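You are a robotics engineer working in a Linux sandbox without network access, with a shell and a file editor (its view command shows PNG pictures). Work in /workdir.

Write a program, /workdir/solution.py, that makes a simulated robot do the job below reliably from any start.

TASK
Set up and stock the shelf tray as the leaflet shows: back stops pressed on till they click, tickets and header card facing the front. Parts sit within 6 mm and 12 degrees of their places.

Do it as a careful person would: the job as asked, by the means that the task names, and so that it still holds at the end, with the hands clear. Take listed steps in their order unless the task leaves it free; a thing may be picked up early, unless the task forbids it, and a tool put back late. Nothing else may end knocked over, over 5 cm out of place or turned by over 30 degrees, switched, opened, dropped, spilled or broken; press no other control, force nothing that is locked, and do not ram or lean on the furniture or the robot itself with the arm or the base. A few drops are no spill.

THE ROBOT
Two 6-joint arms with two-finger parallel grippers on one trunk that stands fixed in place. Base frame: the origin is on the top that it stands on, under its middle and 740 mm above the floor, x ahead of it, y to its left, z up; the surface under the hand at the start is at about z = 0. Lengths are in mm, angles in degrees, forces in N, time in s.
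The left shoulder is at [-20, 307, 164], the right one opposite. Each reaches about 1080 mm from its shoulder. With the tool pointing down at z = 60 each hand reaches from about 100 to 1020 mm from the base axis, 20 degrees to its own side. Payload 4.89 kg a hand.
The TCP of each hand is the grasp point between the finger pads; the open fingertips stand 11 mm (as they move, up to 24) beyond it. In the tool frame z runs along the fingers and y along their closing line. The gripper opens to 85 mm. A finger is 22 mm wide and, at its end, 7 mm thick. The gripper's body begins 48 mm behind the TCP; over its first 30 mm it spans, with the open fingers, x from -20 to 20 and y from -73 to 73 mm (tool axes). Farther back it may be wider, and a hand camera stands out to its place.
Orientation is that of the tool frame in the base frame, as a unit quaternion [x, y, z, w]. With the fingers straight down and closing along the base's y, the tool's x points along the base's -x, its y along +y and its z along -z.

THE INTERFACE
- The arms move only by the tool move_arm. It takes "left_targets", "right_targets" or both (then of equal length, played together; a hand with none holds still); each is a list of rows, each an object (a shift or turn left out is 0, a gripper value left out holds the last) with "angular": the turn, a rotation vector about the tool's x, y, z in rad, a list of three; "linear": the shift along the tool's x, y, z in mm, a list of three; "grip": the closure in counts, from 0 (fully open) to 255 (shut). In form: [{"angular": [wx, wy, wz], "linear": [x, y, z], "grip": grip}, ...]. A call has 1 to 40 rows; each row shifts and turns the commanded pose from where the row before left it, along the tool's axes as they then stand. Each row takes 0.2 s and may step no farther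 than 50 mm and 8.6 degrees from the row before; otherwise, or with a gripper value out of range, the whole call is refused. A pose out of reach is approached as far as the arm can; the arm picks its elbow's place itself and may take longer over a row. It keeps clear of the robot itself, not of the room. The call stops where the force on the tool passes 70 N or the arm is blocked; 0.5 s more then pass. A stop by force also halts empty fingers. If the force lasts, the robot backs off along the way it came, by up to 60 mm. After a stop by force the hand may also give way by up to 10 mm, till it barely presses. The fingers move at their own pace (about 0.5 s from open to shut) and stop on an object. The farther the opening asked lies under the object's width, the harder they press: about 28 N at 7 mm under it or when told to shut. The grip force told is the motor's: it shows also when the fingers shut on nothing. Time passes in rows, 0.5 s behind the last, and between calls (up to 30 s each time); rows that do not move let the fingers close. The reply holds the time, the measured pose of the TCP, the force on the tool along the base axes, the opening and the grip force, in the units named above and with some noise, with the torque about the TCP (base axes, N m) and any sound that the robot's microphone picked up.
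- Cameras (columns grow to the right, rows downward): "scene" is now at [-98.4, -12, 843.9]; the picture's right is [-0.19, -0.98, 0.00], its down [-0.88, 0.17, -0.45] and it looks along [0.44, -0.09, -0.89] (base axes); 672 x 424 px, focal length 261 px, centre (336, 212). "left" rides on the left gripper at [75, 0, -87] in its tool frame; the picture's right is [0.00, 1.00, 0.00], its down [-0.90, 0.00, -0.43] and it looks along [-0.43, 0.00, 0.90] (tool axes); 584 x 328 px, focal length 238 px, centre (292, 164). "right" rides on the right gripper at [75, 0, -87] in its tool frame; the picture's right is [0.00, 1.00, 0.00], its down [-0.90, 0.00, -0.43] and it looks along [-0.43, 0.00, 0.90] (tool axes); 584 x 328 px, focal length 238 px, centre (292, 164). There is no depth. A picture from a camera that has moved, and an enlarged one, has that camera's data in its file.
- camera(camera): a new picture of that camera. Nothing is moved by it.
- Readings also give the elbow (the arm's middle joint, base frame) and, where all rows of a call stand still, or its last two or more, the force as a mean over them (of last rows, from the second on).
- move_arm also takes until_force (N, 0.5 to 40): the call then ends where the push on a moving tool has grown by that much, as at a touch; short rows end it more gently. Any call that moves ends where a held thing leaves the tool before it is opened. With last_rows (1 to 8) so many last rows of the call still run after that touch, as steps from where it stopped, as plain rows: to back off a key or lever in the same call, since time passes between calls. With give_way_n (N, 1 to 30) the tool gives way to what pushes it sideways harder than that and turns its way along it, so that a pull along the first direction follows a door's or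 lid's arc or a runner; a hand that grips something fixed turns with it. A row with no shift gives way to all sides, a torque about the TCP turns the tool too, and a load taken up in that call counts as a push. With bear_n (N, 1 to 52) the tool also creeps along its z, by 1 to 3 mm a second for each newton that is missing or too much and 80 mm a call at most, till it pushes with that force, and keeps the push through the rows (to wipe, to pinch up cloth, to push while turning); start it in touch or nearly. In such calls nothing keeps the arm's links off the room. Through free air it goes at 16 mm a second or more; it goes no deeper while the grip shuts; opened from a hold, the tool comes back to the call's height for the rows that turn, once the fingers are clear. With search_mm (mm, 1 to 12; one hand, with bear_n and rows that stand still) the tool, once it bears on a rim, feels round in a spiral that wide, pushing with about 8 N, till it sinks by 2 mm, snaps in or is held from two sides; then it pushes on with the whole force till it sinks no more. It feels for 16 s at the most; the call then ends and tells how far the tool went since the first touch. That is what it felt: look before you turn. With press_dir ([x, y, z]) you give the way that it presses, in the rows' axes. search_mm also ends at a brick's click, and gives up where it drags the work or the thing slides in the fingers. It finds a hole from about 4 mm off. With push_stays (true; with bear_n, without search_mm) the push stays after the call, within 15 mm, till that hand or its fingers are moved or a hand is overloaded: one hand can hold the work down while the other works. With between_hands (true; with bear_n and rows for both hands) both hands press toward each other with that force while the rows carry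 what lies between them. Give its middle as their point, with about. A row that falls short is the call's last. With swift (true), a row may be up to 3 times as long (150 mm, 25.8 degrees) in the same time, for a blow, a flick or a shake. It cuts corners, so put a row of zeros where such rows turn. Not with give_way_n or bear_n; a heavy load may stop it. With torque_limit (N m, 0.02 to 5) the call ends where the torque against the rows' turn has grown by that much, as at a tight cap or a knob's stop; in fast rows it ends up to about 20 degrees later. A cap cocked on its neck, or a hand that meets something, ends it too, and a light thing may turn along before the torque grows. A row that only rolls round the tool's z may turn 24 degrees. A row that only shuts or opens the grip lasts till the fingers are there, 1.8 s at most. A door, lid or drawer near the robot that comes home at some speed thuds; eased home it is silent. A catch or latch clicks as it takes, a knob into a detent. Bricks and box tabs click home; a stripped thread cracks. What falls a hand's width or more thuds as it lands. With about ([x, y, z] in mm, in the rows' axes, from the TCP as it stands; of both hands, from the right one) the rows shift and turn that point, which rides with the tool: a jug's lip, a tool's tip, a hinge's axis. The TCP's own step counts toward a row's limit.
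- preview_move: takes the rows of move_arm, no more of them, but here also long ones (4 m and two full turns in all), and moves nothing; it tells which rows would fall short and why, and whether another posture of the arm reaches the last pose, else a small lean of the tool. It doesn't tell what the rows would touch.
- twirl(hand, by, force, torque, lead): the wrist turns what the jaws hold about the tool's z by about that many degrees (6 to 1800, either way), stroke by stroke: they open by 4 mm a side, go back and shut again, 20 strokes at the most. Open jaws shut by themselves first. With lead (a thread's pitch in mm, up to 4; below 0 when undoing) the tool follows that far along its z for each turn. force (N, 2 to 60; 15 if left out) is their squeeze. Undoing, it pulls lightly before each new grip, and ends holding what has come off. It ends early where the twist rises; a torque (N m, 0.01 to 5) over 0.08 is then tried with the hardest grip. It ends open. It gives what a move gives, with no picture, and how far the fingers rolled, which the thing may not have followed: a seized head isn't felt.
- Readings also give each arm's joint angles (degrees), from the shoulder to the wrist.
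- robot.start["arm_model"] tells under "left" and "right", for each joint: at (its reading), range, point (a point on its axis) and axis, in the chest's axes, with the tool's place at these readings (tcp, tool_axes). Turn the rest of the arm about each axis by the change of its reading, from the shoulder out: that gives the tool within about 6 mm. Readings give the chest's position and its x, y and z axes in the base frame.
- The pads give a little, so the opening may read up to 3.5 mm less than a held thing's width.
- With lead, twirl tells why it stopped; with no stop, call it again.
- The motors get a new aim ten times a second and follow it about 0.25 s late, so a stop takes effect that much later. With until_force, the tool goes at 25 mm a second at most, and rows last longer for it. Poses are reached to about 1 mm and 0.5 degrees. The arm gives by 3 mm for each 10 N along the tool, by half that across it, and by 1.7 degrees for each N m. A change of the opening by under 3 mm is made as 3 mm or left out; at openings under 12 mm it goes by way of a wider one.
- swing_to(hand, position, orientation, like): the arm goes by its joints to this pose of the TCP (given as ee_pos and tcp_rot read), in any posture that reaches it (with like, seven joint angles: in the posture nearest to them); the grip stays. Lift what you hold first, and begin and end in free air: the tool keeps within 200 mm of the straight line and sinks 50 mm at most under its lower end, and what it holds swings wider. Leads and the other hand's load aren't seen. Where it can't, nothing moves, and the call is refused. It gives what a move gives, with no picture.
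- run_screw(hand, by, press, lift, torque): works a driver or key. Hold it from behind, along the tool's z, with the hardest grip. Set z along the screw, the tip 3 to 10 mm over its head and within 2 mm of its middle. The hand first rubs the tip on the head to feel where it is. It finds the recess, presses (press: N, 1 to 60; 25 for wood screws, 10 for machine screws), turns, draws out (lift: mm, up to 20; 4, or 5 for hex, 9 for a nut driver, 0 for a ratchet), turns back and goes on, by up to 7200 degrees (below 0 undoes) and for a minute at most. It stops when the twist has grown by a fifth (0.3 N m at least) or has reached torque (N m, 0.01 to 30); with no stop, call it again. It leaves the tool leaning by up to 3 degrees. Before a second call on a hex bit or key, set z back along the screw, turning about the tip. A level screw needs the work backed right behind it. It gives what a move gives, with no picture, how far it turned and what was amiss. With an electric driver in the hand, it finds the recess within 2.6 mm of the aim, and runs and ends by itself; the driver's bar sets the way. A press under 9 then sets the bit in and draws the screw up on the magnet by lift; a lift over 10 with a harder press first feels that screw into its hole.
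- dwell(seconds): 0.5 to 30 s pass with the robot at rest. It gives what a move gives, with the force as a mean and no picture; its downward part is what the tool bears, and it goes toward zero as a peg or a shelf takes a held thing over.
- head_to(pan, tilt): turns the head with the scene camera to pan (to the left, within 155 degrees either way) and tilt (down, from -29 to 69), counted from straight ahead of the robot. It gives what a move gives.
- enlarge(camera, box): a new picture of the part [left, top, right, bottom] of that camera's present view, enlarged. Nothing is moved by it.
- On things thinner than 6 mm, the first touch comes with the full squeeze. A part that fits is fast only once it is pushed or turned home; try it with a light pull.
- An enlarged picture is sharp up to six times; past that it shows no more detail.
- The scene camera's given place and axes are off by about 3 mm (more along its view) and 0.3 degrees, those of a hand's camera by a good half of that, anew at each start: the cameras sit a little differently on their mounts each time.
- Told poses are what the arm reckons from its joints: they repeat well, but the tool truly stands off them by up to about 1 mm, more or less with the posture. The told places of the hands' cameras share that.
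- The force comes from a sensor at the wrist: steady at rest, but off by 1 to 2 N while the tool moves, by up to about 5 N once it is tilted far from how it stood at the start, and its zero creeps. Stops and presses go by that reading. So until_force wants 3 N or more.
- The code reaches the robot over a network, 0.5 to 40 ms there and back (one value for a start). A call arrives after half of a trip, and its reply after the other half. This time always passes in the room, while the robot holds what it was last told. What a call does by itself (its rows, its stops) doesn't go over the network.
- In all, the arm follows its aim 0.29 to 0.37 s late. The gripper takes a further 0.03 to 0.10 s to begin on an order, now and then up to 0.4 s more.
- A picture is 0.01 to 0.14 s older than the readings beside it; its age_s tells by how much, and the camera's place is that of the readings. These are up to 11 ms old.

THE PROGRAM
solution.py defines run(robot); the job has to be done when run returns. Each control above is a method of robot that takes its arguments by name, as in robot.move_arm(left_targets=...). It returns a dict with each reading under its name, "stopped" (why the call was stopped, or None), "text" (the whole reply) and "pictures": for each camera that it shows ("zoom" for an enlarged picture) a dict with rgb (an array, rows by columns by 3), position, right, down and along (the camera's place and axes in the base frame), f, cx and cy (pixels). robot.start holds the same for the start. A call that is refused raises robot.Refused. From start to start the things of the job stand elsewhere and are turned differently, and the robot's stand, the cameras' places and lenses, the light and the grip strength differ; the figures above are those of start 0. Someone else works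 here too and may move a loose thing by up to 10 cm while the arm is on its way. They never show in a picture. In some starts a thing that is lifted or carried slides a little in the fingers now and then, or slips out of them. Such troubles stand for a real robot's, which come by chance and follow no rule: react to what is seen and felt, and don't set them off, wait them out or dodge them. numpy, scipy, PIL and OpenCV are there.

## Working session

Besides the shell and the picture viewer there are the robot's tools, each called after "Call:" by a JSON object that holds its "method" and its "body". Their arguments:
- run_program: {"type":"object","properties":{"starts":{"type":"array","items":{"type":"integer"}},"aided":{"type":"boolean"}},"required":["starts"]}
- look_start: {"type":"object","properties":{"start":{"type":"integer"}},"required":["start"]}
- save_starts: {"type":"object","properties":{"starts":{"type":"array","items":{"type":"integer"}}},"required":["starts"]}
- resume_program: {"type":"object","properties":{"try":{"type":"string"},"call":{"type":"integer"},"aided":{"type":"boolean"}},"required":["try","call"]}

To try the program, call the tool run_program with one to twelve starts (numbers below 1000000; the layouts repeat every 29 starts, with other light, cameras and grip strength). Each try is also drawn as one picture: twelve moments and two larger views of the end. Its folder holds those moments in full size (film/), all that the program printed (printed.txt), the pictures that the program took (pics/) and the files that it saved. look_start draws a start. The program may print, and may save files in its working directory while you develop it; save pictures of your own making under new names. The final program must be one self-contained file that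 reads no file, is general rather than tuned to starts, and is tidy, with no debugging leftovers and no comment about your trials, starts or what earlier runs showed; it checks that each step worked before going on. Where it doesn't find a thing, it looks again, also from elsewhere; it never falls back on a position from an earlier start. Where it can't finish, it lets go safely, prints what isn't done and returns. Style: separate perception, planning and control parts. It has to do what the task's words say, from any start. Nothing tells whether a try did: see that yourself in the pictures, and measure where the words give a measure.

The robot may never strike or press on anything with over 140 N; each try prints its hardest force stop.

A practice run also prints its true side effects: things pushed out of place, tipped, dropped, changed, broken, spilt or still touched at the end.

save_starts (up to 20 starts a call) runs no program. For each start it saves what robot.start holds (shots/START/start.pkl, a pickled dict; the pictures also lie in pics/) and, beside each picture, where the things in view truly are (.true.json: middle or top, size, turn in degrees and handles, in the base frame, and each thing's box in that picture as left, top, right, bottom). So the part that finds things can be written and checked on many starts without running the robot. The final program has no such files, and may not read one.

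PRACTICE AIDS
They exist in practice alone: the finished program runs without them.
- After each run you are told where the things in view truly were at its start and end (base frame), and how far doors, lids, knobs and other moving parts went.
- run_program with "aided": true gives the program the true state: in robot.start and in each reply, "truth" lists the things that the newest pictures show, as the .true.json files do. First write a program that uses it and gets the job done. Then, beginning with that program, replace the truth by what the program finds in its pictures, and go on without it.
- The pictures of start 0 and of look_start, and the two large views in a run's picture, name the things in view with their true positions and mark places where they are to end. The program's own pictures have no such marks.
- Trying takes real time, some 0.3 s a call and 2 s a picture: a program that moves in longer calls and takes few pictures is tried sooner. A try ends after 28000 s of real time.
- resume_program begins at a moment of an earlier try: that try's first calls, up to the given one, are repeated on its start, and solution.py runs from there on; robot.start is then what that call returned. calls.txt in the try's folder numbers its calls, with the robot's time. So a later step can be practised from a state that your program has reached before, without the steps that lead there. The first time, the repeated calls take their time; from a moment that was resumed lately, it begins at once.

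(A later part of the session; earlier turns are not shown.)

```bash
cd /workdir/dev; ls; wc -l src/* old/*.py; cat src/a_geometry.py src/b_kit.py src/b_world.py
```

```text
build.sh
c1.py
c2.py
c3.py
colours.pkl
diag.py
dims.py
e1.py
e2.py
e3.py
e4.py
e5.py
e6.py
e7.py
feas.py
hook_log.py
hook_truth.py
lib.py
m1.py
m2.py
m3.py
old
ortho.py
p.sh
s1.py
s2.py
s3.py
show.py
src
t2.py
t3.py
t4.py
t5.py
t6.py
t7.py
t_plate.py
v1.py
v2.py
xlib.py
  176 src/a_geometry.py
  110 src/b_kit.py
   56 src/b_world.py
  136 src/c_body.py
  342 src/d_look.py
  151 src/e_fit.py
   67 src/e_stock.py
   50 old/c1.py
  279 old/f_plan.py
   45 old/feas.py
  134 old/g_control.py
  126 old/h_job.py
   76 old/hook_truth.py
 1748 total
"""Sets up and stocks the shelf tray as its leaflet shows.

Sections: geometry, the kit, the robot's body, perception, planning, control, the job.
Lengths are in mm, angles in degrees; a pose is a 4 x 4 matrix in the base frame.
"""
import functools
import itertools
from dataclasses import dataclass, field

import cv2
import numpy as np
from scipy import ndimage
from scipy.optimize import least_squares
from scipy.spatial import ConvexHull
from scipy.spatial.transform import Rotation

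# =====================================================================================
# GEOMETRY
# =====================================================================================

X, Y, Z = np.eye(3)


def unit(v):
    return v / (np.linalg.norm(v, axis=-1, keepdims=True) + 1e-12)


def frame(rotation=None, position=(0, 0, 0)):
    pose = np.eye(4)
    if rotation is not None:
        pose[:3, :3] = rotation
    pose[:3, 3] = position
    return pose


def shift(x=0.0, y=0.0, z=0.0):
    return frame(position=(x, y, z))


def turn(axis, degrees):
    return frame(cv2.Rodrigues(np.radians(degrees) * np.asarray(axis, float))[0])


def inverse(pose):
    return frame(pose[:3, :3].T, -pose[:3, :3].T @ pose[:3, 3])


def apply(pose, points):
    return np.asarray(points, float) @ pose[:3, :3].T + pose[:3, 3]


def rotation_vector(pose):
    return Rotation.from_matrix(pose[:3, :3]).as_rotvec()


def heading(pose):
    return np.degrees(np.arctan2(pose[1, 0], pose[0, 0]))


def difference(a, b):
    """Distance and angle between two poses."""
    return (np.linalg.norm(a[:3, 3] - b[:3, 3]),
            np.degrees(np.linalg.norm(rotation_vector(inverse(a) @ b))))


def nudge(step):
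    """The pose for a small step: three shifts, then a rotation vector in degrees."""
    return frame(cv2.Rodrigues(np.radians(np.asarray(step[3:], float)))[0], step[:3])


def between(a, b, share):
    """The pose that lies this share of the way from a to b."""
    spin = cv2.Rodrigues(rotation_vector(inverse(a) @ b) * share)[0]
    return frame(a[:3, :3] @ spin, a[:3, 3] + (b[:3, 3] - a[:3, 3]) * share)


DOWN = turn(Y, 180)


class Boxes:
    """A set of oriented boxes, for clearances and for lines of sight."""

    def __init__(self, centres, axes, halves):
        self.centres, self.axes, self.halves = centres, axes, halves

    @classmethod
    def spanning(cls, *spans):
        """Boxes from (x0, x1, y0, y1, z0, z1) spans."""
        spans = np.array(spans, float).reshape(-1, 3, 2)
        return cls(spans.mean(2), np.tile(np.eye(3), (len(spans), 1, 1)),
                   np.abs(spans[..., 1] - spans[..., 0]) / 2)

    @classmethod
    def joined(cls, sets):
        sets = [cls.spanning(), *sets]
        return cls(*(np.concatenate([getattr(s, name) for s in sets])
                     for name in ("centres", "axes", "halves")))

    def __len__(self):
        return len(self.centres)

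    def __getitem__(self, rows):
        return Boxes(self.centres[rows], self.axes[rows], self.halves[rows])

    def at(self, pose):
        return Boxes(apply(pose, self.centres), pose[:3, :3] @ self.axes, self.halves)

    def grown(self, by):
        return Boxes(self.centres, self.axes, self.halves + by)

    def corners(self):
        signs = np.array(list(itertools.product((-1, 1), repeat=3)))
        return self.centres[:, None] + (signs * self.halves[:, None]) @ self.axes.transpose(0, 2, 1)

    def local(self, points):
        """Points in the axes of each box: (boxes, points, 3)."""
        return (points[None] - self.centres[:, None]) @ self.axes

    def distance(self, points):
        """Signed distance from each point to the nearest box."""
        out = np.abs(self.local(points)) - self.halves[:, None]
        gaps = np.linalg.norm(np.maximum(out, 0), axis=2) + np.minimum(out.max(2), 0)
        return gaps.min(0, initial=1e9)

    def hide(self, points, eye):
        """Which points cannot be seen from the eye."""
        start = self.local(points)
        ray = self.local(eye[None]) - start
        ray[np.abs(ray) < 1e-9] = 1e-9
        a, b = (-self.halves[:, None] - start) / ray, (self.halves[:, None] - start) / ray
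        enter, leave = np.minimum(a, b).max(2), np.maximum(a, b).min(2)
        return ((enter < leave) & (leave > 0) & (leave < 1)).any(0)

    def clearance(self, other, limit=40.0):
        """Smallest gap to the other boxes by separating axes; the limit if it is wider."""
        if not len(self) or not len(other):
            return limit
        out = np.maximum(np.abs(other.local(self.centres)) - other.halves[:, None], 0)
        j, i = np.nonzero(np.linalg.norm(out, axis=2) < np.linalg.norm(self.halves, axis=1) + limit)
        if not len(i):
            return limit
        a, b = self.axes[i].transpose(0, 2, 1), other.axes[j].transpose(0, 2, 1)
        crossed = np.cross(a[:, :, None], b[:, None]).reshape(-1, 9, 3)
        crossed[np.linalg.norm(crossed, axis=2) < 1e-3] = Z
        axes = np.concatenate([a, b, unit(crossed)], 1)
        gaps = (np.abs(axes @ (self.centres[i] - other.centres[j])[..., None])
                - np.abs(axes @ self.axes[i]) @ self.halves[i][..., None]
                - np.abs(axes @ other.axes[j]) @ other.halves[j][..., None])
        return min(limit, gaps.max(1).min())


def convex_edges(corners):
    """Edges of a convex body as (start, end, normal of one face, normal of the other)."""
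    hull = ConvexHull(corners)
    edges = []
    for i, neighbours in enumerate(hull.neighbors):
        for j in neighbours:
            if j > i and hull.equations[i, :3] @ hull.equations[j, :3] < 0.999:
                a, b = np.intersect1d(hull.simplices[i], hull.simplices[j])
                edges.append((hull.points[a], hull.points[b], hull.equations[i, :3], hull.equations[j, :3]))
    return edges


class Outline:
    """Points along the edges of convex bodies, with the faces that meet there."""

    def __init__(self, bodies, spacing=3.0, lines=()):
        rows = []
        edges = [edge for body in bodies for edge in convex_edges(body)] + list(lines)
        for a, b, one, other in edges:
            length = np.linalg.norm(b - a)
            count = int(np.clip(length / spacing, 3, 40))
            margin = min(1.5 / length, 0.3)
            rows += [(a + (b - a) * s, (b - a) / length, one, other)
                     for s in np.linspace(margin, 1 - margin, count)]
        self.points, self.tangents, self.one, self.other = np.array(rows).transpose(1, 0, 2)


# =====================================================================================
# THE KIT, as the leaflet draws it. A part's frame lies in its middle, with x along its
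# length and z up; its front looks along -y. Other things have theirs on the underside.
# =====================================================================================

COLOURS = ("purple", "green", "red")        # of the lanes, left to right, seen from the front
LANE = 74.1                                 # from one lane to the next
PLATE_TOP, HOLDER_TOP = 12.0, 8.0


class Shape:
    """A rigid body: boxes for clearances and sight, an outline for fitting to pictures."""

    def __init__(self, spans, bodies=None, lines=(), spacing=3.0):
        self.boxes = spans if isinstance(spans, Boxes) else Boxes.spanning(*spans)
        self.bodies = self.boxes.corners() if bodies is None else np.array(bodies, float)
        self.outline = Outline(self.bodies, spacing, lines)
        self.corners = self.bodies.reshape(-1, 3)
        self.size = np.ptp(self.corners, axis=0)


@dataclass(eq=False)
class Kind:
    name: str
    shape: Shape
    colours: tuple                          # that it comes in
    rests: tuple = (frame(),)               # ways to stay on the bare table
    has_front: bool = False
    slots: tuple = ()

    @property
    def height(self):
        return self.shape.size[2]


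@dataclass(eq=False)
class Slot:
    """A place for a part on the plate or in a holder."""
    kind: Kind
    floor: np.ndarray
    rim: float                              # how far what takes the part stands above the floor
    colour: str = None

    def seat(self, kind):
        return self.floor @ shift(z=kind.height / 2)


def centred(length, depth, height):
    return (-length / 2, length / 2, -depth / 2, depth / 2, -height / 2, height / 2)


def footed(length, depth, height):
    return (-length / 2, length / 2, -depth / 2, depth / 2, 0, height)


FLAT = (shift(z=2) @ turn(X, 90),)
STOP = Kind("back stop", Shape([(-17, 17, -10, 10, -36, -20.2), (-21.8, 21.8, -3.8, 3.8, -20, 35.8)], spacing=2),
            ("orange",), (shift(z=36), shift(z=7.8) @ turn(X, 96)))
DIVIDER = Kind("divider", Shape(
    [(-60, 60, -2, 2, -27.5, 12.5), (-52, 52, -2, 2, 12, 20), (-45, 45, -2, 2, 12, 27.5)],
    [[(s * x, y, z) for s in (-1, 1) for y in (-2, 2) for x, z in ((60, -27.5), (60, 12.5), (45, 27.5))]]),
    ("grey",), FLAT)
FENCE = Kind("fence", Shape([centred(226, 4, 36)]), ("grey",), FLAT)
CARTON = Kind("carton", Shape([centred(58, 42, 88)]), COLOURS,
              (shift(z=44), shift(z=21) @ turn(X, 90), shift(z=29) @ turn(Y, 90)))
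TICKET = Kind("ticket", Shape([centred(50, 4, 32)], spacing=2), COLOURS, FLAT, True)
HEADER = Kind("header card", Shape([centred(200, 4, 130)]), ("teal",), FLAT + (shift(z=2) @ turn(X, -90),), True)


def slot_walls(slot, play, wall):
    """The block round a slot."""
    length, depth = slot.kind.shape.size[:2] + 2 * (np.array(play) + wall)
    return Boxes.spanning(footed(length, depth, slot.rim)).at(slot.floor)


def plate_kind():
    """The plate. Its slots are in the order of the leaflet's steps."""
    def row(kind, y, rim, lanes=(0,), degrees=0):
        return [Slot(kind, shift(k * LANE, y, PLATE_TOP) @ turn(Z, degrees), rim, colour)
                for k, colour in zip(lanes, itertools.cycle(kind.colours))]

    slots = (row(STOP, 0.6, 8, (-1, 0, 1)) + row(DIVIDER, 8.5, 12, (-1.5, -0.5, 0.5, 1.5), 90) + row(FENCE, -62, 12)
             + row(CARTON, -33, 0, (-1, 0, 1)) + row(TICKET, -85.6, 8, (-1, 0, 1)) + row(HEADER, 84, 24))
    boxes, lines = [Boxes.spanning(footed(270, 190, PLATE_TOP))], []
    for slot in slots:
        if slot.kind is STOP:
            boxes.append(Boxes.spanning(footed(23.8, 9.8, 7.5)).at(slot.floor))
        elif slot.kind is not CARTON:
            wall, mouth = (4, 4.1) if slot.kind is HEADER else (3, 3.7)
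            boxes.append(slot_walls(slot, (0.5, 0.5), wall))
            half = slot.kind.shape.size[0] / 2 + 0.5
            lines += [(*apply(slot.floor, [(-half, y, slot.rim), (half, y, slot.rim)]), Z, Z) for y in (-mouth, mouth)]
    return Kind("plate", Shape(Boxes.joined(boxes), lines=lines, spacing=4.0), ("grey",), slots=slots)


def holder_kind(kind, length, depth, rim, places):
    slots = [Slot(kind, shift(x, y, HOLDER_TOP), rim) for x, y in places]
    boxes = [Boxes.spanning(footed(length, depth, HOLDER_TOP))] + [slot_walls(slot, (3, 1.2), 4.2) for slot in slots]
    return Kind(f"{kind.name} holder", Shape(Boxes.joined(boxes), spacing=4.0), ("wood",), slots=slots)


PLATE = plate_kind()
HOLDERS = (holder_kind(HEADER, 225, 60, 32, [(0, 0)]),
           holder_kind(DIVIDER, 150, 140, 12, [(0, y) for y in (-51, -17, 17, 51)]),
           holder_kind(FENCE, 250, 45, 12, [(0, 0)]),
           holder_kind(TICKET, 230, 40, 12, [(x, 0) for x in (-75, 0, 75)]))
LEAFLET = Kind("leaflet", Shape(Boxes.spanning(centred(420, 5, 326)).at(shift(z=133) @ turn(X, -36))), ("grey",))
STOCK_BOX = Kind("stock box", Shape([footed(110, 65, 75)]), ("yellow",))


@dataclass(eq=False)
class Thing:
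    kind: Kind
    colour: str
    pose: np.ndarray
    carrier: "Thing" = None                 # the plate or holder that it sits in
    slot: Slot = None

    @property
    def name(self):
        return f"{self.colour} {self.kind.name}" if len(self.kind.colours) > 1 else self.kind.name

    @property
    def boxes(self):
        return self.kind.shape.boxes.at(self.pose)

    @property
    def upright(self):
        return self.pose[2, 2] > 0.9


class World:
    """What is known about the things on the table."""

    def __init__(self):
        self.things = []
        self.table = np.array([(-50.0, 400.0), (-400.0, 400.0)])       # its spans in x and y, as far as seen

    def all_of(self, *kinds):
        return [thing for thing in self.things if thing.kind in kinds]

    @property
    def plate(self):
        return next(iter(self.all_of(PLATE)), None)

    def riders(self, carrier):
        return [thing for thing in self.things if thing.carrier is carrier]

    def sitting_in(self, slot, carrier):
        return next((thing for thing in self.riders(carrier) if thing.slot is slot), None)

    def move(self, thing, pose):
        for rider in self.riders(thing):
            rider.pose = pose @ inverse(thing.pose) @ rider.pose
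        thing.pose = pose

    def obstacles(self, *without):
        return Boxes.joined([MAST_FOOT] + [thing.boxes for thing in self.things if thing not in without])

    def room(self):
        """The table's top, and the walls that may stand behind it and to its left."""
        (_, far), (_, left) = self.table
        return Boxes.spanning((-2000, 2000, -2000, 2000, -100, 0), (-2000, 2000, left + 40, 2000, 0, 2000),
                              (max(far, 820) + 40, 2000, -2000, 2000, 0, 2000))
```

```bash
cd /workdir/dev; cat src/c_body.py
```

```text
# =====================================================================================
# THE ROBOT'S BODY. The left arm mirrors the right one; joints are the six that move.
# =====================================================================================

SIDES = ("left", "right")
MIRROR = np.diag([1.0, -1.0, 1.0, 1.0])
SHOULDER = np.array([60.0, -420.0, 164.0])
UPPER_ARM, FOREARM, WRIST_OFFSET, WRIST, HAND = 425.0, 392.0, 134.0, 100.0, 242.0
JOINT_RANGES = np.array([(-170, 170), (-95, 112), (2, 164), (-66, 273), (-170, 170), (-175, 175)])
OPEN = 85.2
CAMERA_MOUNT = frame(np.array([(0, 1, 0), (-0.9027, 0, -0.4302), (-0.4302, 0, 0.9027)]).T, (75, 0, -87.5))


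def other(side):
    return SIDES[side == "left"]


def mirrored(side, pose):
    return MIRROR @ pose @ MIRROR if side == "left" else pose


def base_of(side):
    return mirrored(side, frame(position=SHOULDER))[:3, 3]


class Balls:
    """A set of spheres."""

    def __init__(self, centres, radii):
        self.centres, self.radii = centres, radii

    @classmethod
    def along(cls, *links):
        """Spheres along (start, end, radius, count) links."""
        return cls(np.concatenate([np.linspace(a, b, count) for a, b, _, count in links]),
                   np.concatenate([np.full(count, radius) for _, _, radius, count in links]))

    @classmethod
    def joined(cls, sets):
        return cls(np.concatenate([s.centres for s in sets]), np.concatenate([s.radii for s in sets]))

    def __getitem__(self, rows):
        return Balls(self.centres[rows], self.radii[rows])

    def clearance(self, other):
        if isinstance(other, Boxes):
            return (other.distance(self.centres) - self.radii).min()
        return (np.linalg.norm(self.centres[:, None] - other.centres, axis=2)
                - self.radii[:, None] - other.radii).min()

    def hide(self, points, eye, margin=0.0):
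        """Which points cannot be seen from the eye."""
        lengths = np.linalg.norm(points - eye, axis=1)
        depths = np.clip(unit(points - eye) @ (self.centres - eye).T, 0, lengths[:, None])
        return (((self.centres - eye) ** 2).sum(1) - depths ** 2 < (self.radii + margin) ** 2).any(1)


MAST = Balls.along(((-15, 0, 94), (-175, 0, 820), 20, 30))
MAST_FOOT = Boxes.spanning((-105, 73, -25, 25, 88, 109), (-48, 48, -48, 48, 0, 60), (-35, 35, -35, 35, 60, 88))


class Posture:
    """An arm at given joint angles: its tool's pose and its links."""

    ROOT, MOVING, FOREARM, WRIST = slice(0, 22), slice(5, None), slice(26, 36), slice(39, None)

    def __init__(self, side, joints):
        self.side, self.joints = side, np.asarray(joints, float)
        pan, lift, bend, pitch, lean, _ = np.radians(self.joints)
        ahead, aside = np.array([(np.cos(pan), np.sin(pan), 0), (-np.sin(pan), np.cos(pan), 0)])
        upper, fore, wrist, above = (np.sin(a) * ahead + np.cos(a) * Z for a in (
            lift, lift + bend, lift + bend - pitch + np.pi / 2, lift + bend - pitch))
        down = -above * np.sin(lean) + aside * np.cos(lean)
        elbow = SHOULDER + UPPER_ARM * upper
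        fore_end = elbow + FOREARM * fore
        hinge = fore_end + WRIST_OFFSET * aside
        flange = hinge + WRIST * wrist
        tool = frame(np.column_stack([-wrist, np.cross(wrist, down), down]), flange + HAND * down)
        self.tool = mirrored(side, tool @ turn(Z, self.joints[5]))
        self.links = Balls.along(
            (SHOULDER - 150 * Z, SHOULDER + 20 * Z, 64, 5), (SHOULDER + 40 * aside, SHOULDER + 160 * aside, 62, 4),
            (SHOULDER + 138 * aside, elbow + 138 * aside, 52, 13), (elbow + 27 * aside, elbow + 150 * aside, 58, 4),
            (elbow + 7 * aside, fore_end + 7 * aside, 42, 13), (fore_end - 13 * aside, hinge, 42, 5),
            (hinge - 12 * wrist, flange + 10 * wrist, 42, 5), (flange - 20 * down, flange + 80 * down, 42, 5))
        if side == "left":
            self.links.centres[:, 1] *= -1

    @classmethod
    def reaching(cls, side, pose):
        """The elbow-up posture that puts the tool there, or None."""
        pose = mirrored(side, pose)
        down = pose[:3, 2]
        flange = pose[:3, 3] - HAND * down - SHOULDER
        radius = np.hypot(*flange[:2])
        if radius < WRIST_OFFSET + 10:
            return None
        pan = np.arctan2(flange[1], flange[0]) - np.arcsin(WRIST_OFFSET / radius)
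        ahead, aside = np.array([(np.cos(pan), np.sin(pan), 0), (-np.sin(pan), np.cos(pan), 0)])
        wrist = unit(np.cross(down, aside))
        out, up = (flange - WRIST * wrist) @ ahead, (flange - WRIST * wrist)[2]
        cosine = (out ** 2 + up ** 2 - UPPER_ARM ** 2 - FOREARM ** 2) / (2 * UPPER_ARM * FOREARM)
        if abs(cosine) > 0.97 or abs(down @ aside) > 0.93:
            return None
        bend = np.arccos(cosine)
        lift = np.arctan2(out, up) - np.arctan2(FOREARM * np.sin(bend), UPPER_ARM + FOREARM * cosine)
        joints = np.degrees([(pan + np.pi) % (2 * np.pi) - np.pi, lift, bend,
                             lift + bend - np.arctan2(-wrist[2], wrist @ ahead), np.arccos(down @ aside),
                             np.arctan2(pose[:3, 0] @ np.cross(wrist, down), -pose[:3, 0] @ wrist)])
        if (joints < JOINT_RANGES[:, 0] + 4).any() or (joints > JOINT_RANGES[:, 1] - 4).any():
            return None
        return cls(side, joints)


def fingertip(gap):
    """How far the fingertips stand beyond the TCP."""
    return np.interp(gap, (5, 25, 45, 65, 85), (24.1, 23.6, 21.6, 17.7, 10.9))


@functools.lru_cache(maxsize=None)
def gripper(gap):
    """The gripper's boxes in the tool's frame."""
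    tip, inner = fingertip(gap), gap / 2
    spans = [(-20, 20, -42, 42, -103, -49), (-35, 35, -35, 35, -140, -103),
             (-55, -31, -15, 15, -120, -84), (30, 98, -14, 14, -118, -82)]
    for half, near, far, back, front in ((11, inner, inner + 7, tip - 37.5, tip),
                                         (8, inner + 5, inner + 13.5, tip - 37.5, tip - 6.5),
                                         (14, inner + 5, inner + 22, tip - 45, tip - 26),
                                         (14, inner + 5, inner + 33, tip - 62, tip - 38),
                                         (18, 20, 63 + gap / 8.5, -85, tip - 60)):
        spans += [(-half, half, s * near, s * far, back, front) for s in (-1, 1)]
    return Boxes.spanning(*spans)


OPEN_HAND = gripper(OPEN)
```

```bash
cd /workdir/dev; cat src/d_look.py
```

```text
# =====================================================================================
# PERCEPTION. Things are found by the colours on their faces, then measured by their edges.
# =====================================================================================

TABLE_RGB = np.array([140.0, 110.0, 87.0])      # pictures are balanced so that the table shows like this
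FAR = 5000.0

# Each paint is a stretch in the plane of log(red / green) and log(blue / green), and its width.
PAINTS = {
    "table": ((0.175, -0.15), (0.245, -0.225), 0.022),
    "wood": ((0.23, -0.295), (0.38, -0.56), 0.03),
    "grey": ((-0.02, 0.02), (0.11, -0.09), 0.03),
    "orange": ((0.55, -0.47), (0.72, -0.95), 0.06),
    "red": ((0.40, -0.11), (0.90, -0.27), 0.06),
    "purple": ((0.12, 0.16), (0.28, 0.55), 0.06),
    "green": ((-0.09, -0.42), (-0.40, -0.25), 0.065),
    "teal": ((-0.22, 0.0), (-0.70, 0.06), 0.05),
    "yellow": ((0.06, -0.36), (0.14, -0.65), 0.035),
}
CHROMA_STEP, CHROMA_CELLS = 0.01, 256


def paint_chances():
    """For each paint, how likely it is at each cell of the colour plane."""
    steps = (np.arange(CHROMA_CELLS) - CHROMA_CELLS / 2) * CHROMA_STEP
    cells = np.stack(np.meshgrid(steps, steps, indexing="ij"), -1).reshape(-1, 2)
    odds = {}
    for name, (start, end, width) in PAINTS.items():
        stretch = np.subtract(end, start)
        nearest = start + np.clip((cells - start) @ stretch / (stretch @ stretch), 0, 1)[:, None] * stretch
        odds[name] = (1 + ((cells - nearest) ** 2).sum(1) / (8 * width ** 2)) ** -5
    return {name: (value / (sum(odds.values()) + 1e-3)).astype(np.float32) for name, value in odds.items()}


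PAINT_CHANCES = paint_chances()


def camera_pose(picture):
    return frame(np.column_stack([picture[k] for k in ("right", "down", "along")]), picture["position"])


def sample(image, pixels, outside=None):
    """The image's values at a two-dimensional array of pixel positions."""
    border = {"borderMode": cv2.BORDER_REPLICATE} if outside is None else {"borderValue": outside}
    return cv2.remap(image, (pixels - 0.5).astype(np.float32), None, cv2.INTER_LINEAR, **border)


def table_grid(spans, pitch, height=0.0):
    xs, ys = np.meshgrid(*(np.arange(low, high, pitch) for low, high in spans), indexing="ij")
    return np.stack([xs, ys, np.full(xs.shape, height)], -1)


@dataclass
class Lens:
    """What has been learnt about one camera."""
    trust: float = 1.0
    error: np.ndarray = field(default_factory=lambda: np.zeros(6))      # of its mount, as a nudge
    gains: np.ndarray = field(default_factory=lambda: np.ones(3))
    table_seen: int = 0


class View:
    """One picture, with what the robot itself hides in it."""

    def __init__(self, picture, lens, blockers, arms):
        self.lens, self.blockers, self.arms = lens, blockers, arms
        self.told, self.rgb = camera_pose(picture), np.asarray(picture["rgb"])
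        self.pose = self.told @ nudge(lens.error)
        self.focal, self.centre = picture["f"], np.array([picture["cx"], picture["cy"]])
        self.size = np.array(self.rgb.shape[1::-1])

    @property
    def eye(self):
        return self.pose[:3, 3]

    def project(self, points):
        """Pixels of the points, and how many mm a pixel spans there."""
        local = apply(inverse(self.pose), points)
        scale = np.maximum(local[..., 2], 1e-3) / self.focal
        return local[..., :2] / scale[..., None] + self.centre, scale

    def covers(self, pixels, margin=2):
        return ((pixels > margin) & (pixels < self.size - margin)).all(-1)

    def shows(self, points):
        """Which points lie in the picture and not behind the robot."""
        hidden = self.blockers.hide(points, self.eye) | self.arms.hide(points, self.eye, 10)
        return self.covers(self.project(points)[0]) & ~hidden

    def balance(self):
        """Sets the camera's gains by the table's colour, if this picture shows more of it than any before."""
        points = table_grid(((0, 600), (-480, 480)), 20).reshape(-1, 3)
        columns, rows = self.project(points[self.shows(points)])[0].astype(int).T
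        rgb = cv2.blur(self.rgb, (3, 3))[rows, columns].astype(float)
        brown = rgb[(rgb[:, 0] > 1.1 * rgb[:, 1]) & (rgb[:, 1] > 1.1 * rgb[:, 2]) & (rgb[:, 2] > 25)]
        if len(brown) > max(self.lens.table_seen, 40):
            ratios = np.median(brown / brown[:, 1:2], 0)
            self.lens.gains, self.lens.table_seen = TABLE_RGB / (ratios * np.median(brown[:, 1])), len(brown)

    def tones(self):
        return cv2.GaussianBlur(np.log(self.rgb * self.lens.gains.astype(np.float32) + 25), (0, 0), 0.8)

    def chroma(self):
        """Each pixel's cell in the colour plane."""
        tones = np.log(cv2.GaussianBlur(self.rgb * self.lens.gains.astype(np.float32), (0, 0), 0.7) + 10)
        cells = np.rint((tones[..., ::2] - tones[..., 1:2]) / CHROMA_STEP) + CHROMA_CELLS // 2
        cells[self.rgb.min(2) > 244] = CHROMA_CELLS // 2
        return (np.clip(cells, 0, CHROMA_CELLS - 1) @ (CHROMA_CELLS, 1)).astype(np.uint16)

    def member(self, colours):
        """How likely each pixel is to show one of these paints."""
        return sum(PAINT_CHANCES[colour] for colour in colours)[self.chroma]

    def rays(self):
        """Directions through every other pixel, in the camera's axes."""
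        pixels = np.stack(np.meshgrid(*(np.arange(1, size, 2) for size in self.size)), -1)
        return unit(np.dstack([(pixels - self.centre) / self.focal, np.ones(pixels.shape[:2])])).astype(np.float32)

    def depth_of(self, boxes):
        """How far each ray goes till it meets one of the boxes."""
        depth = np.full(self.rays.shape[:2], FAR, np.float32)
        boxes = boxes.at(inverse(self.pose))
        for corners, centre, axes, half in zip(boxes.corners(), boxes.centres, boxes.axes, boxes.halves):
            if corners[:, 2].max() < 5:
                continue
            pixels = (corners[:, :2] / np.maximum(corners[:, 2:], 1) * self.focal + self.centre) / 2
            (left, top), (right, bottom) = np.clip([pixels.min(0), pixels.max(0) + 1], 0, self.size).astype(int)
            rays = (self.rays[top:bottom, left:right] @ axes.astype(np.float32) + 1e-9).transpose(2, 0, 1)
            a, b = ((centre @ axes + sign * half).astype(np.float32)[:, None, None] / rays for sign in (-1, 1))
            enter, leave = np.minimum(a, b).max(0), np.maximum(a, b).min(0)
            window = depth[top:bottom, left:right]
            np.copyto(window, enter, where=(enter < leave) & (enter > 0) & (enter < window))
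        return depth

    def robot_depth(self):
        depth = self.depth_of(self.blockers.grown(2.5))
        for centre, radius in zip(apply(inverse(self.pose), self.arms.centres), self.arms.radii + 12):
            distance = np.linalg.norm(centre)
            if distance > radius and centre[2] > -radius:
                behind = self.rays @ (centre / distance).astype(np.float32) > np.sqrt(1 - (radius / distance) ** 2)
                depth[behind] = np.minimum(depth[behind], distance - radius)
        return depth


def table_spans(views):
    """How far the table reaches in x and y, by the stretch of its colour that lies between the arms."""
    points = table_grid(((-300, 1100), (-1100, 1100)), 5)
    votes = np.zeros(points.shape[:2])
    for view in views:
        pixels, scale = view.project(points)
        clear = sample(view.robot_depth, pixels / 2, 0) > scale * view.focal
        votes = np.maximum(votes, sample(view.member(["table"]), pixels, 0) * clear)
    patches, _ = ndimage.label(ndimage.binary_opening(votes > 0.6, iterations=3))
    found = points[np.isin(patches, patches[(patches > 0) & (np.abs(points[..., 1]) < 450)])][:, :2]
    return np.percentile(found, (0.1, 99.9), axis=0).T + (-5, 5) if len(found) else None


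class Skin:
    """Patches of a thing's faces, as (colours, points, outward normals as long as the patches' areas)."""

    def __init__(self, groups):
        self.groups = groups
        self.area = sum(np.linalg.norm(normals, axis=1).sum() for _, _, normals in groups)

    @classmethod
    def joined(cls, skins):
        groups = [group for skin in skins for group in skin.groups]
        return cls([(colours, *(np.concatenate([g[k] for g in groups if g[0] == colours]) for k in (1, 2)))
                    for colours in dict.fromkeys(group[0] for group in groups)])

    @classmethod
    def on(cls, boxes, colours, pitch):
        points, normals = [], []
        for centre, axes, half in zip(boxes.centres, boxes.axes, boxes.halves):
            for axis, sign in itertools.product(range(3), (-1, 1)):
                marks = [np.linspace(-1, 1, max(2, round(2 * h / pitch) + 1)) * max(h - 4, 0.87 * h) if h > 4 else [0.0]
                         for h in half]
                marks[axis] = [sign * half[axis]]
                spots = np.array(list(itertools.product(*marks)))
                points.append(centre + spots @ axes.T)
                normals.append(np.tile(sign * axes[:, axis] * 4 * half.prod() / half[axis] / len(spots), (len(spots), 1)))
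        points, normals = np.concatenate(points), np.concatenate(normals)
        outside = boxes.distance(points + 0.5 * unit(normals)) > 0.1
        return cls([(colours, points[outside], normals[outside])])

    def thinned(self):
        """About a third of the patches."""
        rows = [np.random.default_rng(0).random(len(group[1])) < 0.35 for group in self.groups]
        return Skin([(colours, points[r], normals[r]) for (colours, points, normals), r in zip(self.groups, rows)])

    def at(self, pose):
        return Skin([(colours, apply(pose, points), normals @ pose[:3, :3].T) for colours, points, normals in self.groups])


@functools.lru_cache(maxsize=None)
def skin_of(kind, colours):
    boxes = kind.shape.boxes
    pitch = np.sqrt(np.prod(np.sort(kind.shape.size)[1:]) / 30)
    if kind is HEADER:
        return Skin.joined([Skin.on(Boxes.spanning((-100, 100, -2, 2, 20, 65)), colours, 15),
                            Skin.on(Boxes.spanning((-100, 100, -2, 2, -35, 20)), colours + ("grey",), pitch)])
    if kind is PLATE:
        return Skin.on(boxes[[0, -1]], colours, pitch)
    if kind in HOLDERS:
        return Skin.on(boxes[:1], colours + kind.slots[0].kind.colours, 0.8 * pitch)
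    return Skin.on(boxes, colours, pitch)


class Sight:
    """What one view tells about things that are not yet accounted for."""

    def __init__(self, view, world, without=()):
        self.view, self.depth, self.images = view, view.robot_depth.copy(), {}
        (near, far), (right, left) = world.table
        off_table = view.depth_of(Boxes.spanning((near + 10, far - 10, right + 10, left - 10, -1, 0))) == FAR
        self.known = dict.fromkeys(PAINTS, off_table | (self.depth < FAR))
        for thing in world.things:
            if thing not in without:
                self.account_for(thing)

    def account_for(self, thing):
        depth = self.view.depth_of(thing.boxes)
        self.depth, self.images = np.minimum(self.depth, depth + 8), {}
        scale = self.view.project(thing.pose[:3, 3])[1]
        width = 2 * int(np.clip((8 if thing.kind is LEAFLET else 2) / scale, 1, 10)) + 1
        covered = cv2.dilate((depth < FAR).astype(np.uint8), np.ones((width, width), np.uint8)) > 0
        for colour in PAINTS if thing.kind is LEAFLET else (thing.colour, "grey"):
            self.known[colour] = self.known[colour] | covered

    def evidence(self, colours):
        """Two layers: how each pixel speaks for or against a new thing of these colours, and how far it sees."""
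        if colours not in self.images:
            def whole(image):
                return cv2.resize(image.astype(np.float32), tuple(self.view.size), interpolation=cv2.INTER_NEAREST)

            fresh = sum(self.view.member([colour]) * whole(~self.known[colour]) for colour in colours)
            against = 0.4 * (1 - self.view.member(colours)) + 0.6 * self.view.member(["table"])
            self.images[colours] = np.dstack([fresh - against, whole(self.depth)])
        return self.images[colours]


def weigh(sights, skin, poses):
    """For each pose, the area that speaks for it less that against it, and the sum of both."""
    total, seen = np.zeros((2, len(poses)))
    for sight in sights:
        view = sight.view
        local = (inverse(view.pose) @ poses).astype(np.float32)
        rows = np.nonzero(view.covers(view.project(poses[:, :3, 3])[0], -0.6 * view.size[1]))[0]
        for colours, points, normals in skin.groups if len(rows) else ():
            spots = local[rows, :3, :3] @ points.T.astype(np.float32) + local[rows, :3, 3:]
            distances = np.linalg.norm(spots, axis=1)
            areas = np.maximum(-(local[rows, :3, :3] @ normals.T.astype(np.float32) * spots).sum(1) / distances, 0)
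            scales = np.maximum(spots[:, 2:], 1) / view.focal
            layers = sample(sight.evidence(colours), (spots[:, :2] / scales).transpose(0, 2, 1) + view.centre, 0)
            areas *= (distances < layers[..., 1]) * np.minimum(1, 2.5 / scales[:, 0]) * view.lens.trust
            total[rows] += (areas * layers[..., 0]).sum(1)
            seen[rows] += (areas * np.abs(layers[..., 0])).sum(1)
    return total, seen


def merit(sights, skin, poses):
    """Rewards poses that explain much and are contradicted little."""
    total, seen = weigh(sights, skin, poses)
    return total * np.abs(total) / (seen + 1e-6)


def climb(score, poses, freedoms, rounds=18, tries=12, keep=3):
    """Improves each pose by ever smaller random steps, dropping the worst on the way; the best come first."""
    random, best = np.random.default_rng(0), score(poses)
    for scale in np.geomspace(1, 0.04, rounds):
        steps = scale * random.normal(size=(len(poses) * tries, len(freedoms))) @ np.array(freedoms, float)
        trials = np.repeat(poses, tries, 0)
        trials[:, :3, :3] = Rotation.from_rotvec(np.radians(steps[:, 3:])).as_matrix() @ trials[:, :3, :3]
        trials[:, :3, 3] += steps[:, :3]
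        scores = score(trials).reshape(-1, tries)
        better = scores.max(1) > best
        poses = np.where(better[:, None, None], trials[np.arange(len(poses)) * tries + scores.argmax(1)], poses)
        best = np.maximum(best, scores.max(1))
        order = np.argsort(-best)[:max(keep, int(0.8 * len(poses)))]
        poses, best = poses[order], best[order]
    return poses


def hot_spots(sights, colours, spans, height, size, count=14):
    """Where the most unexplained colour gathers at this height."""
    points = table_grid(spans, 8, height)
    heat = np.zeros(points.shape[:2], np.float32)
    for sight in sights:
        layers = sample(sight.evidence(colours), sight.view.project(points)[0], 0)
        heat += np.maximum(layers[..., 0], -0.03) * (np.linalg.norm(points - sight.view.eye, axis=2) < layers[..., 1])
    heat, points, spots = ndimage.gaussian_filter(heat, size / 50).ravel(), points.reshape(-1, 3) * (1, 1, 0), []
    for _ in range(count):
        spots.append(points[np.argmax(heat)])
        heat[np.linalg.norm(points - spots[-1], axis=1) < max(size / 3.5, 35)] = -99
    return spots


@dataclass
class Find:
    pose: np.ndarray
    share: float            # how well the colours agree, from -1 to 1
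    looks: float            # about how many clear views show it

    @classmethod
    def at(cls, sights, skin, pose):
        (total,), (seen,) = weigh(sights, skin, pose[None])
        return cls(pose, total / (seen + 1e-6), 4 * seen / skin.area)

    @property
    def sure(self):
        return self.share > 0.35 and self.looks > 0.12


def polish(sights, skin, pose, size, turns=(0, 0, 0)):
    """The likeliest pose on the table near the given one, which is also tried turned on the spot."""
    starts = np.array([shift(*pose[:3, 3]) @ turn(Z, degrees) @ frame(pose[:3, :3]) for degrees in turns])
    best = climb(functools.partial(merit, sights, skin), starts, on_table(max(6, size / 20), 8), keep=len(turns))
    return Find.at(sights, skin, best[0])


def search(sights, skin, kind, spans, rests=None):
    """The likeliest pose of a thing that rests on the table within these spans."""
    size, starts, rough = kind.shape.size.max(), [], skin.thinned()
    colours, points, _ = max(skin.groups, key=lambda group: np.linalg.norm(group[2], axis=1).sum())
    for rest in rests or kind.rests:
        heights = apply(rest, points)[:, 2]
        x, y, z = apply(rest, points[heights <= np.median(heights) + 4]).mean(0)
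        turns = range(0, 180 if rest[2, 2] > 0.9 and kind is not LEAFLET else 360, 15)
        for spot in hot_spots(sights, colours, spans, z, size):
            poses = np.array([shift(*spot) @ turn(Z, degrees) @ shift(*(size / 8 * np.array(step) - (x, y))) @ rest
                              for degrees in turns for step in ((0, 0), (1, 0), (-1, 0), (0, 1), (0, -1))])
            scores = merit(sights, rough, poses)
            starts += [(scores[i], poses[i]) for i in np.argsort(-scores)[:2]]
    starts = np.array([pose for _, pose in sorted(starts, key=lambda start: -start[0])[:30]])
    best = climb(functools.partial(merit, sights, skin), starts, on_table(max(10, size / 12), 12))[0]
    return polish(sights, skin, best, size, (0, 0, 0, 90, 180, 180, 180, 270))
```

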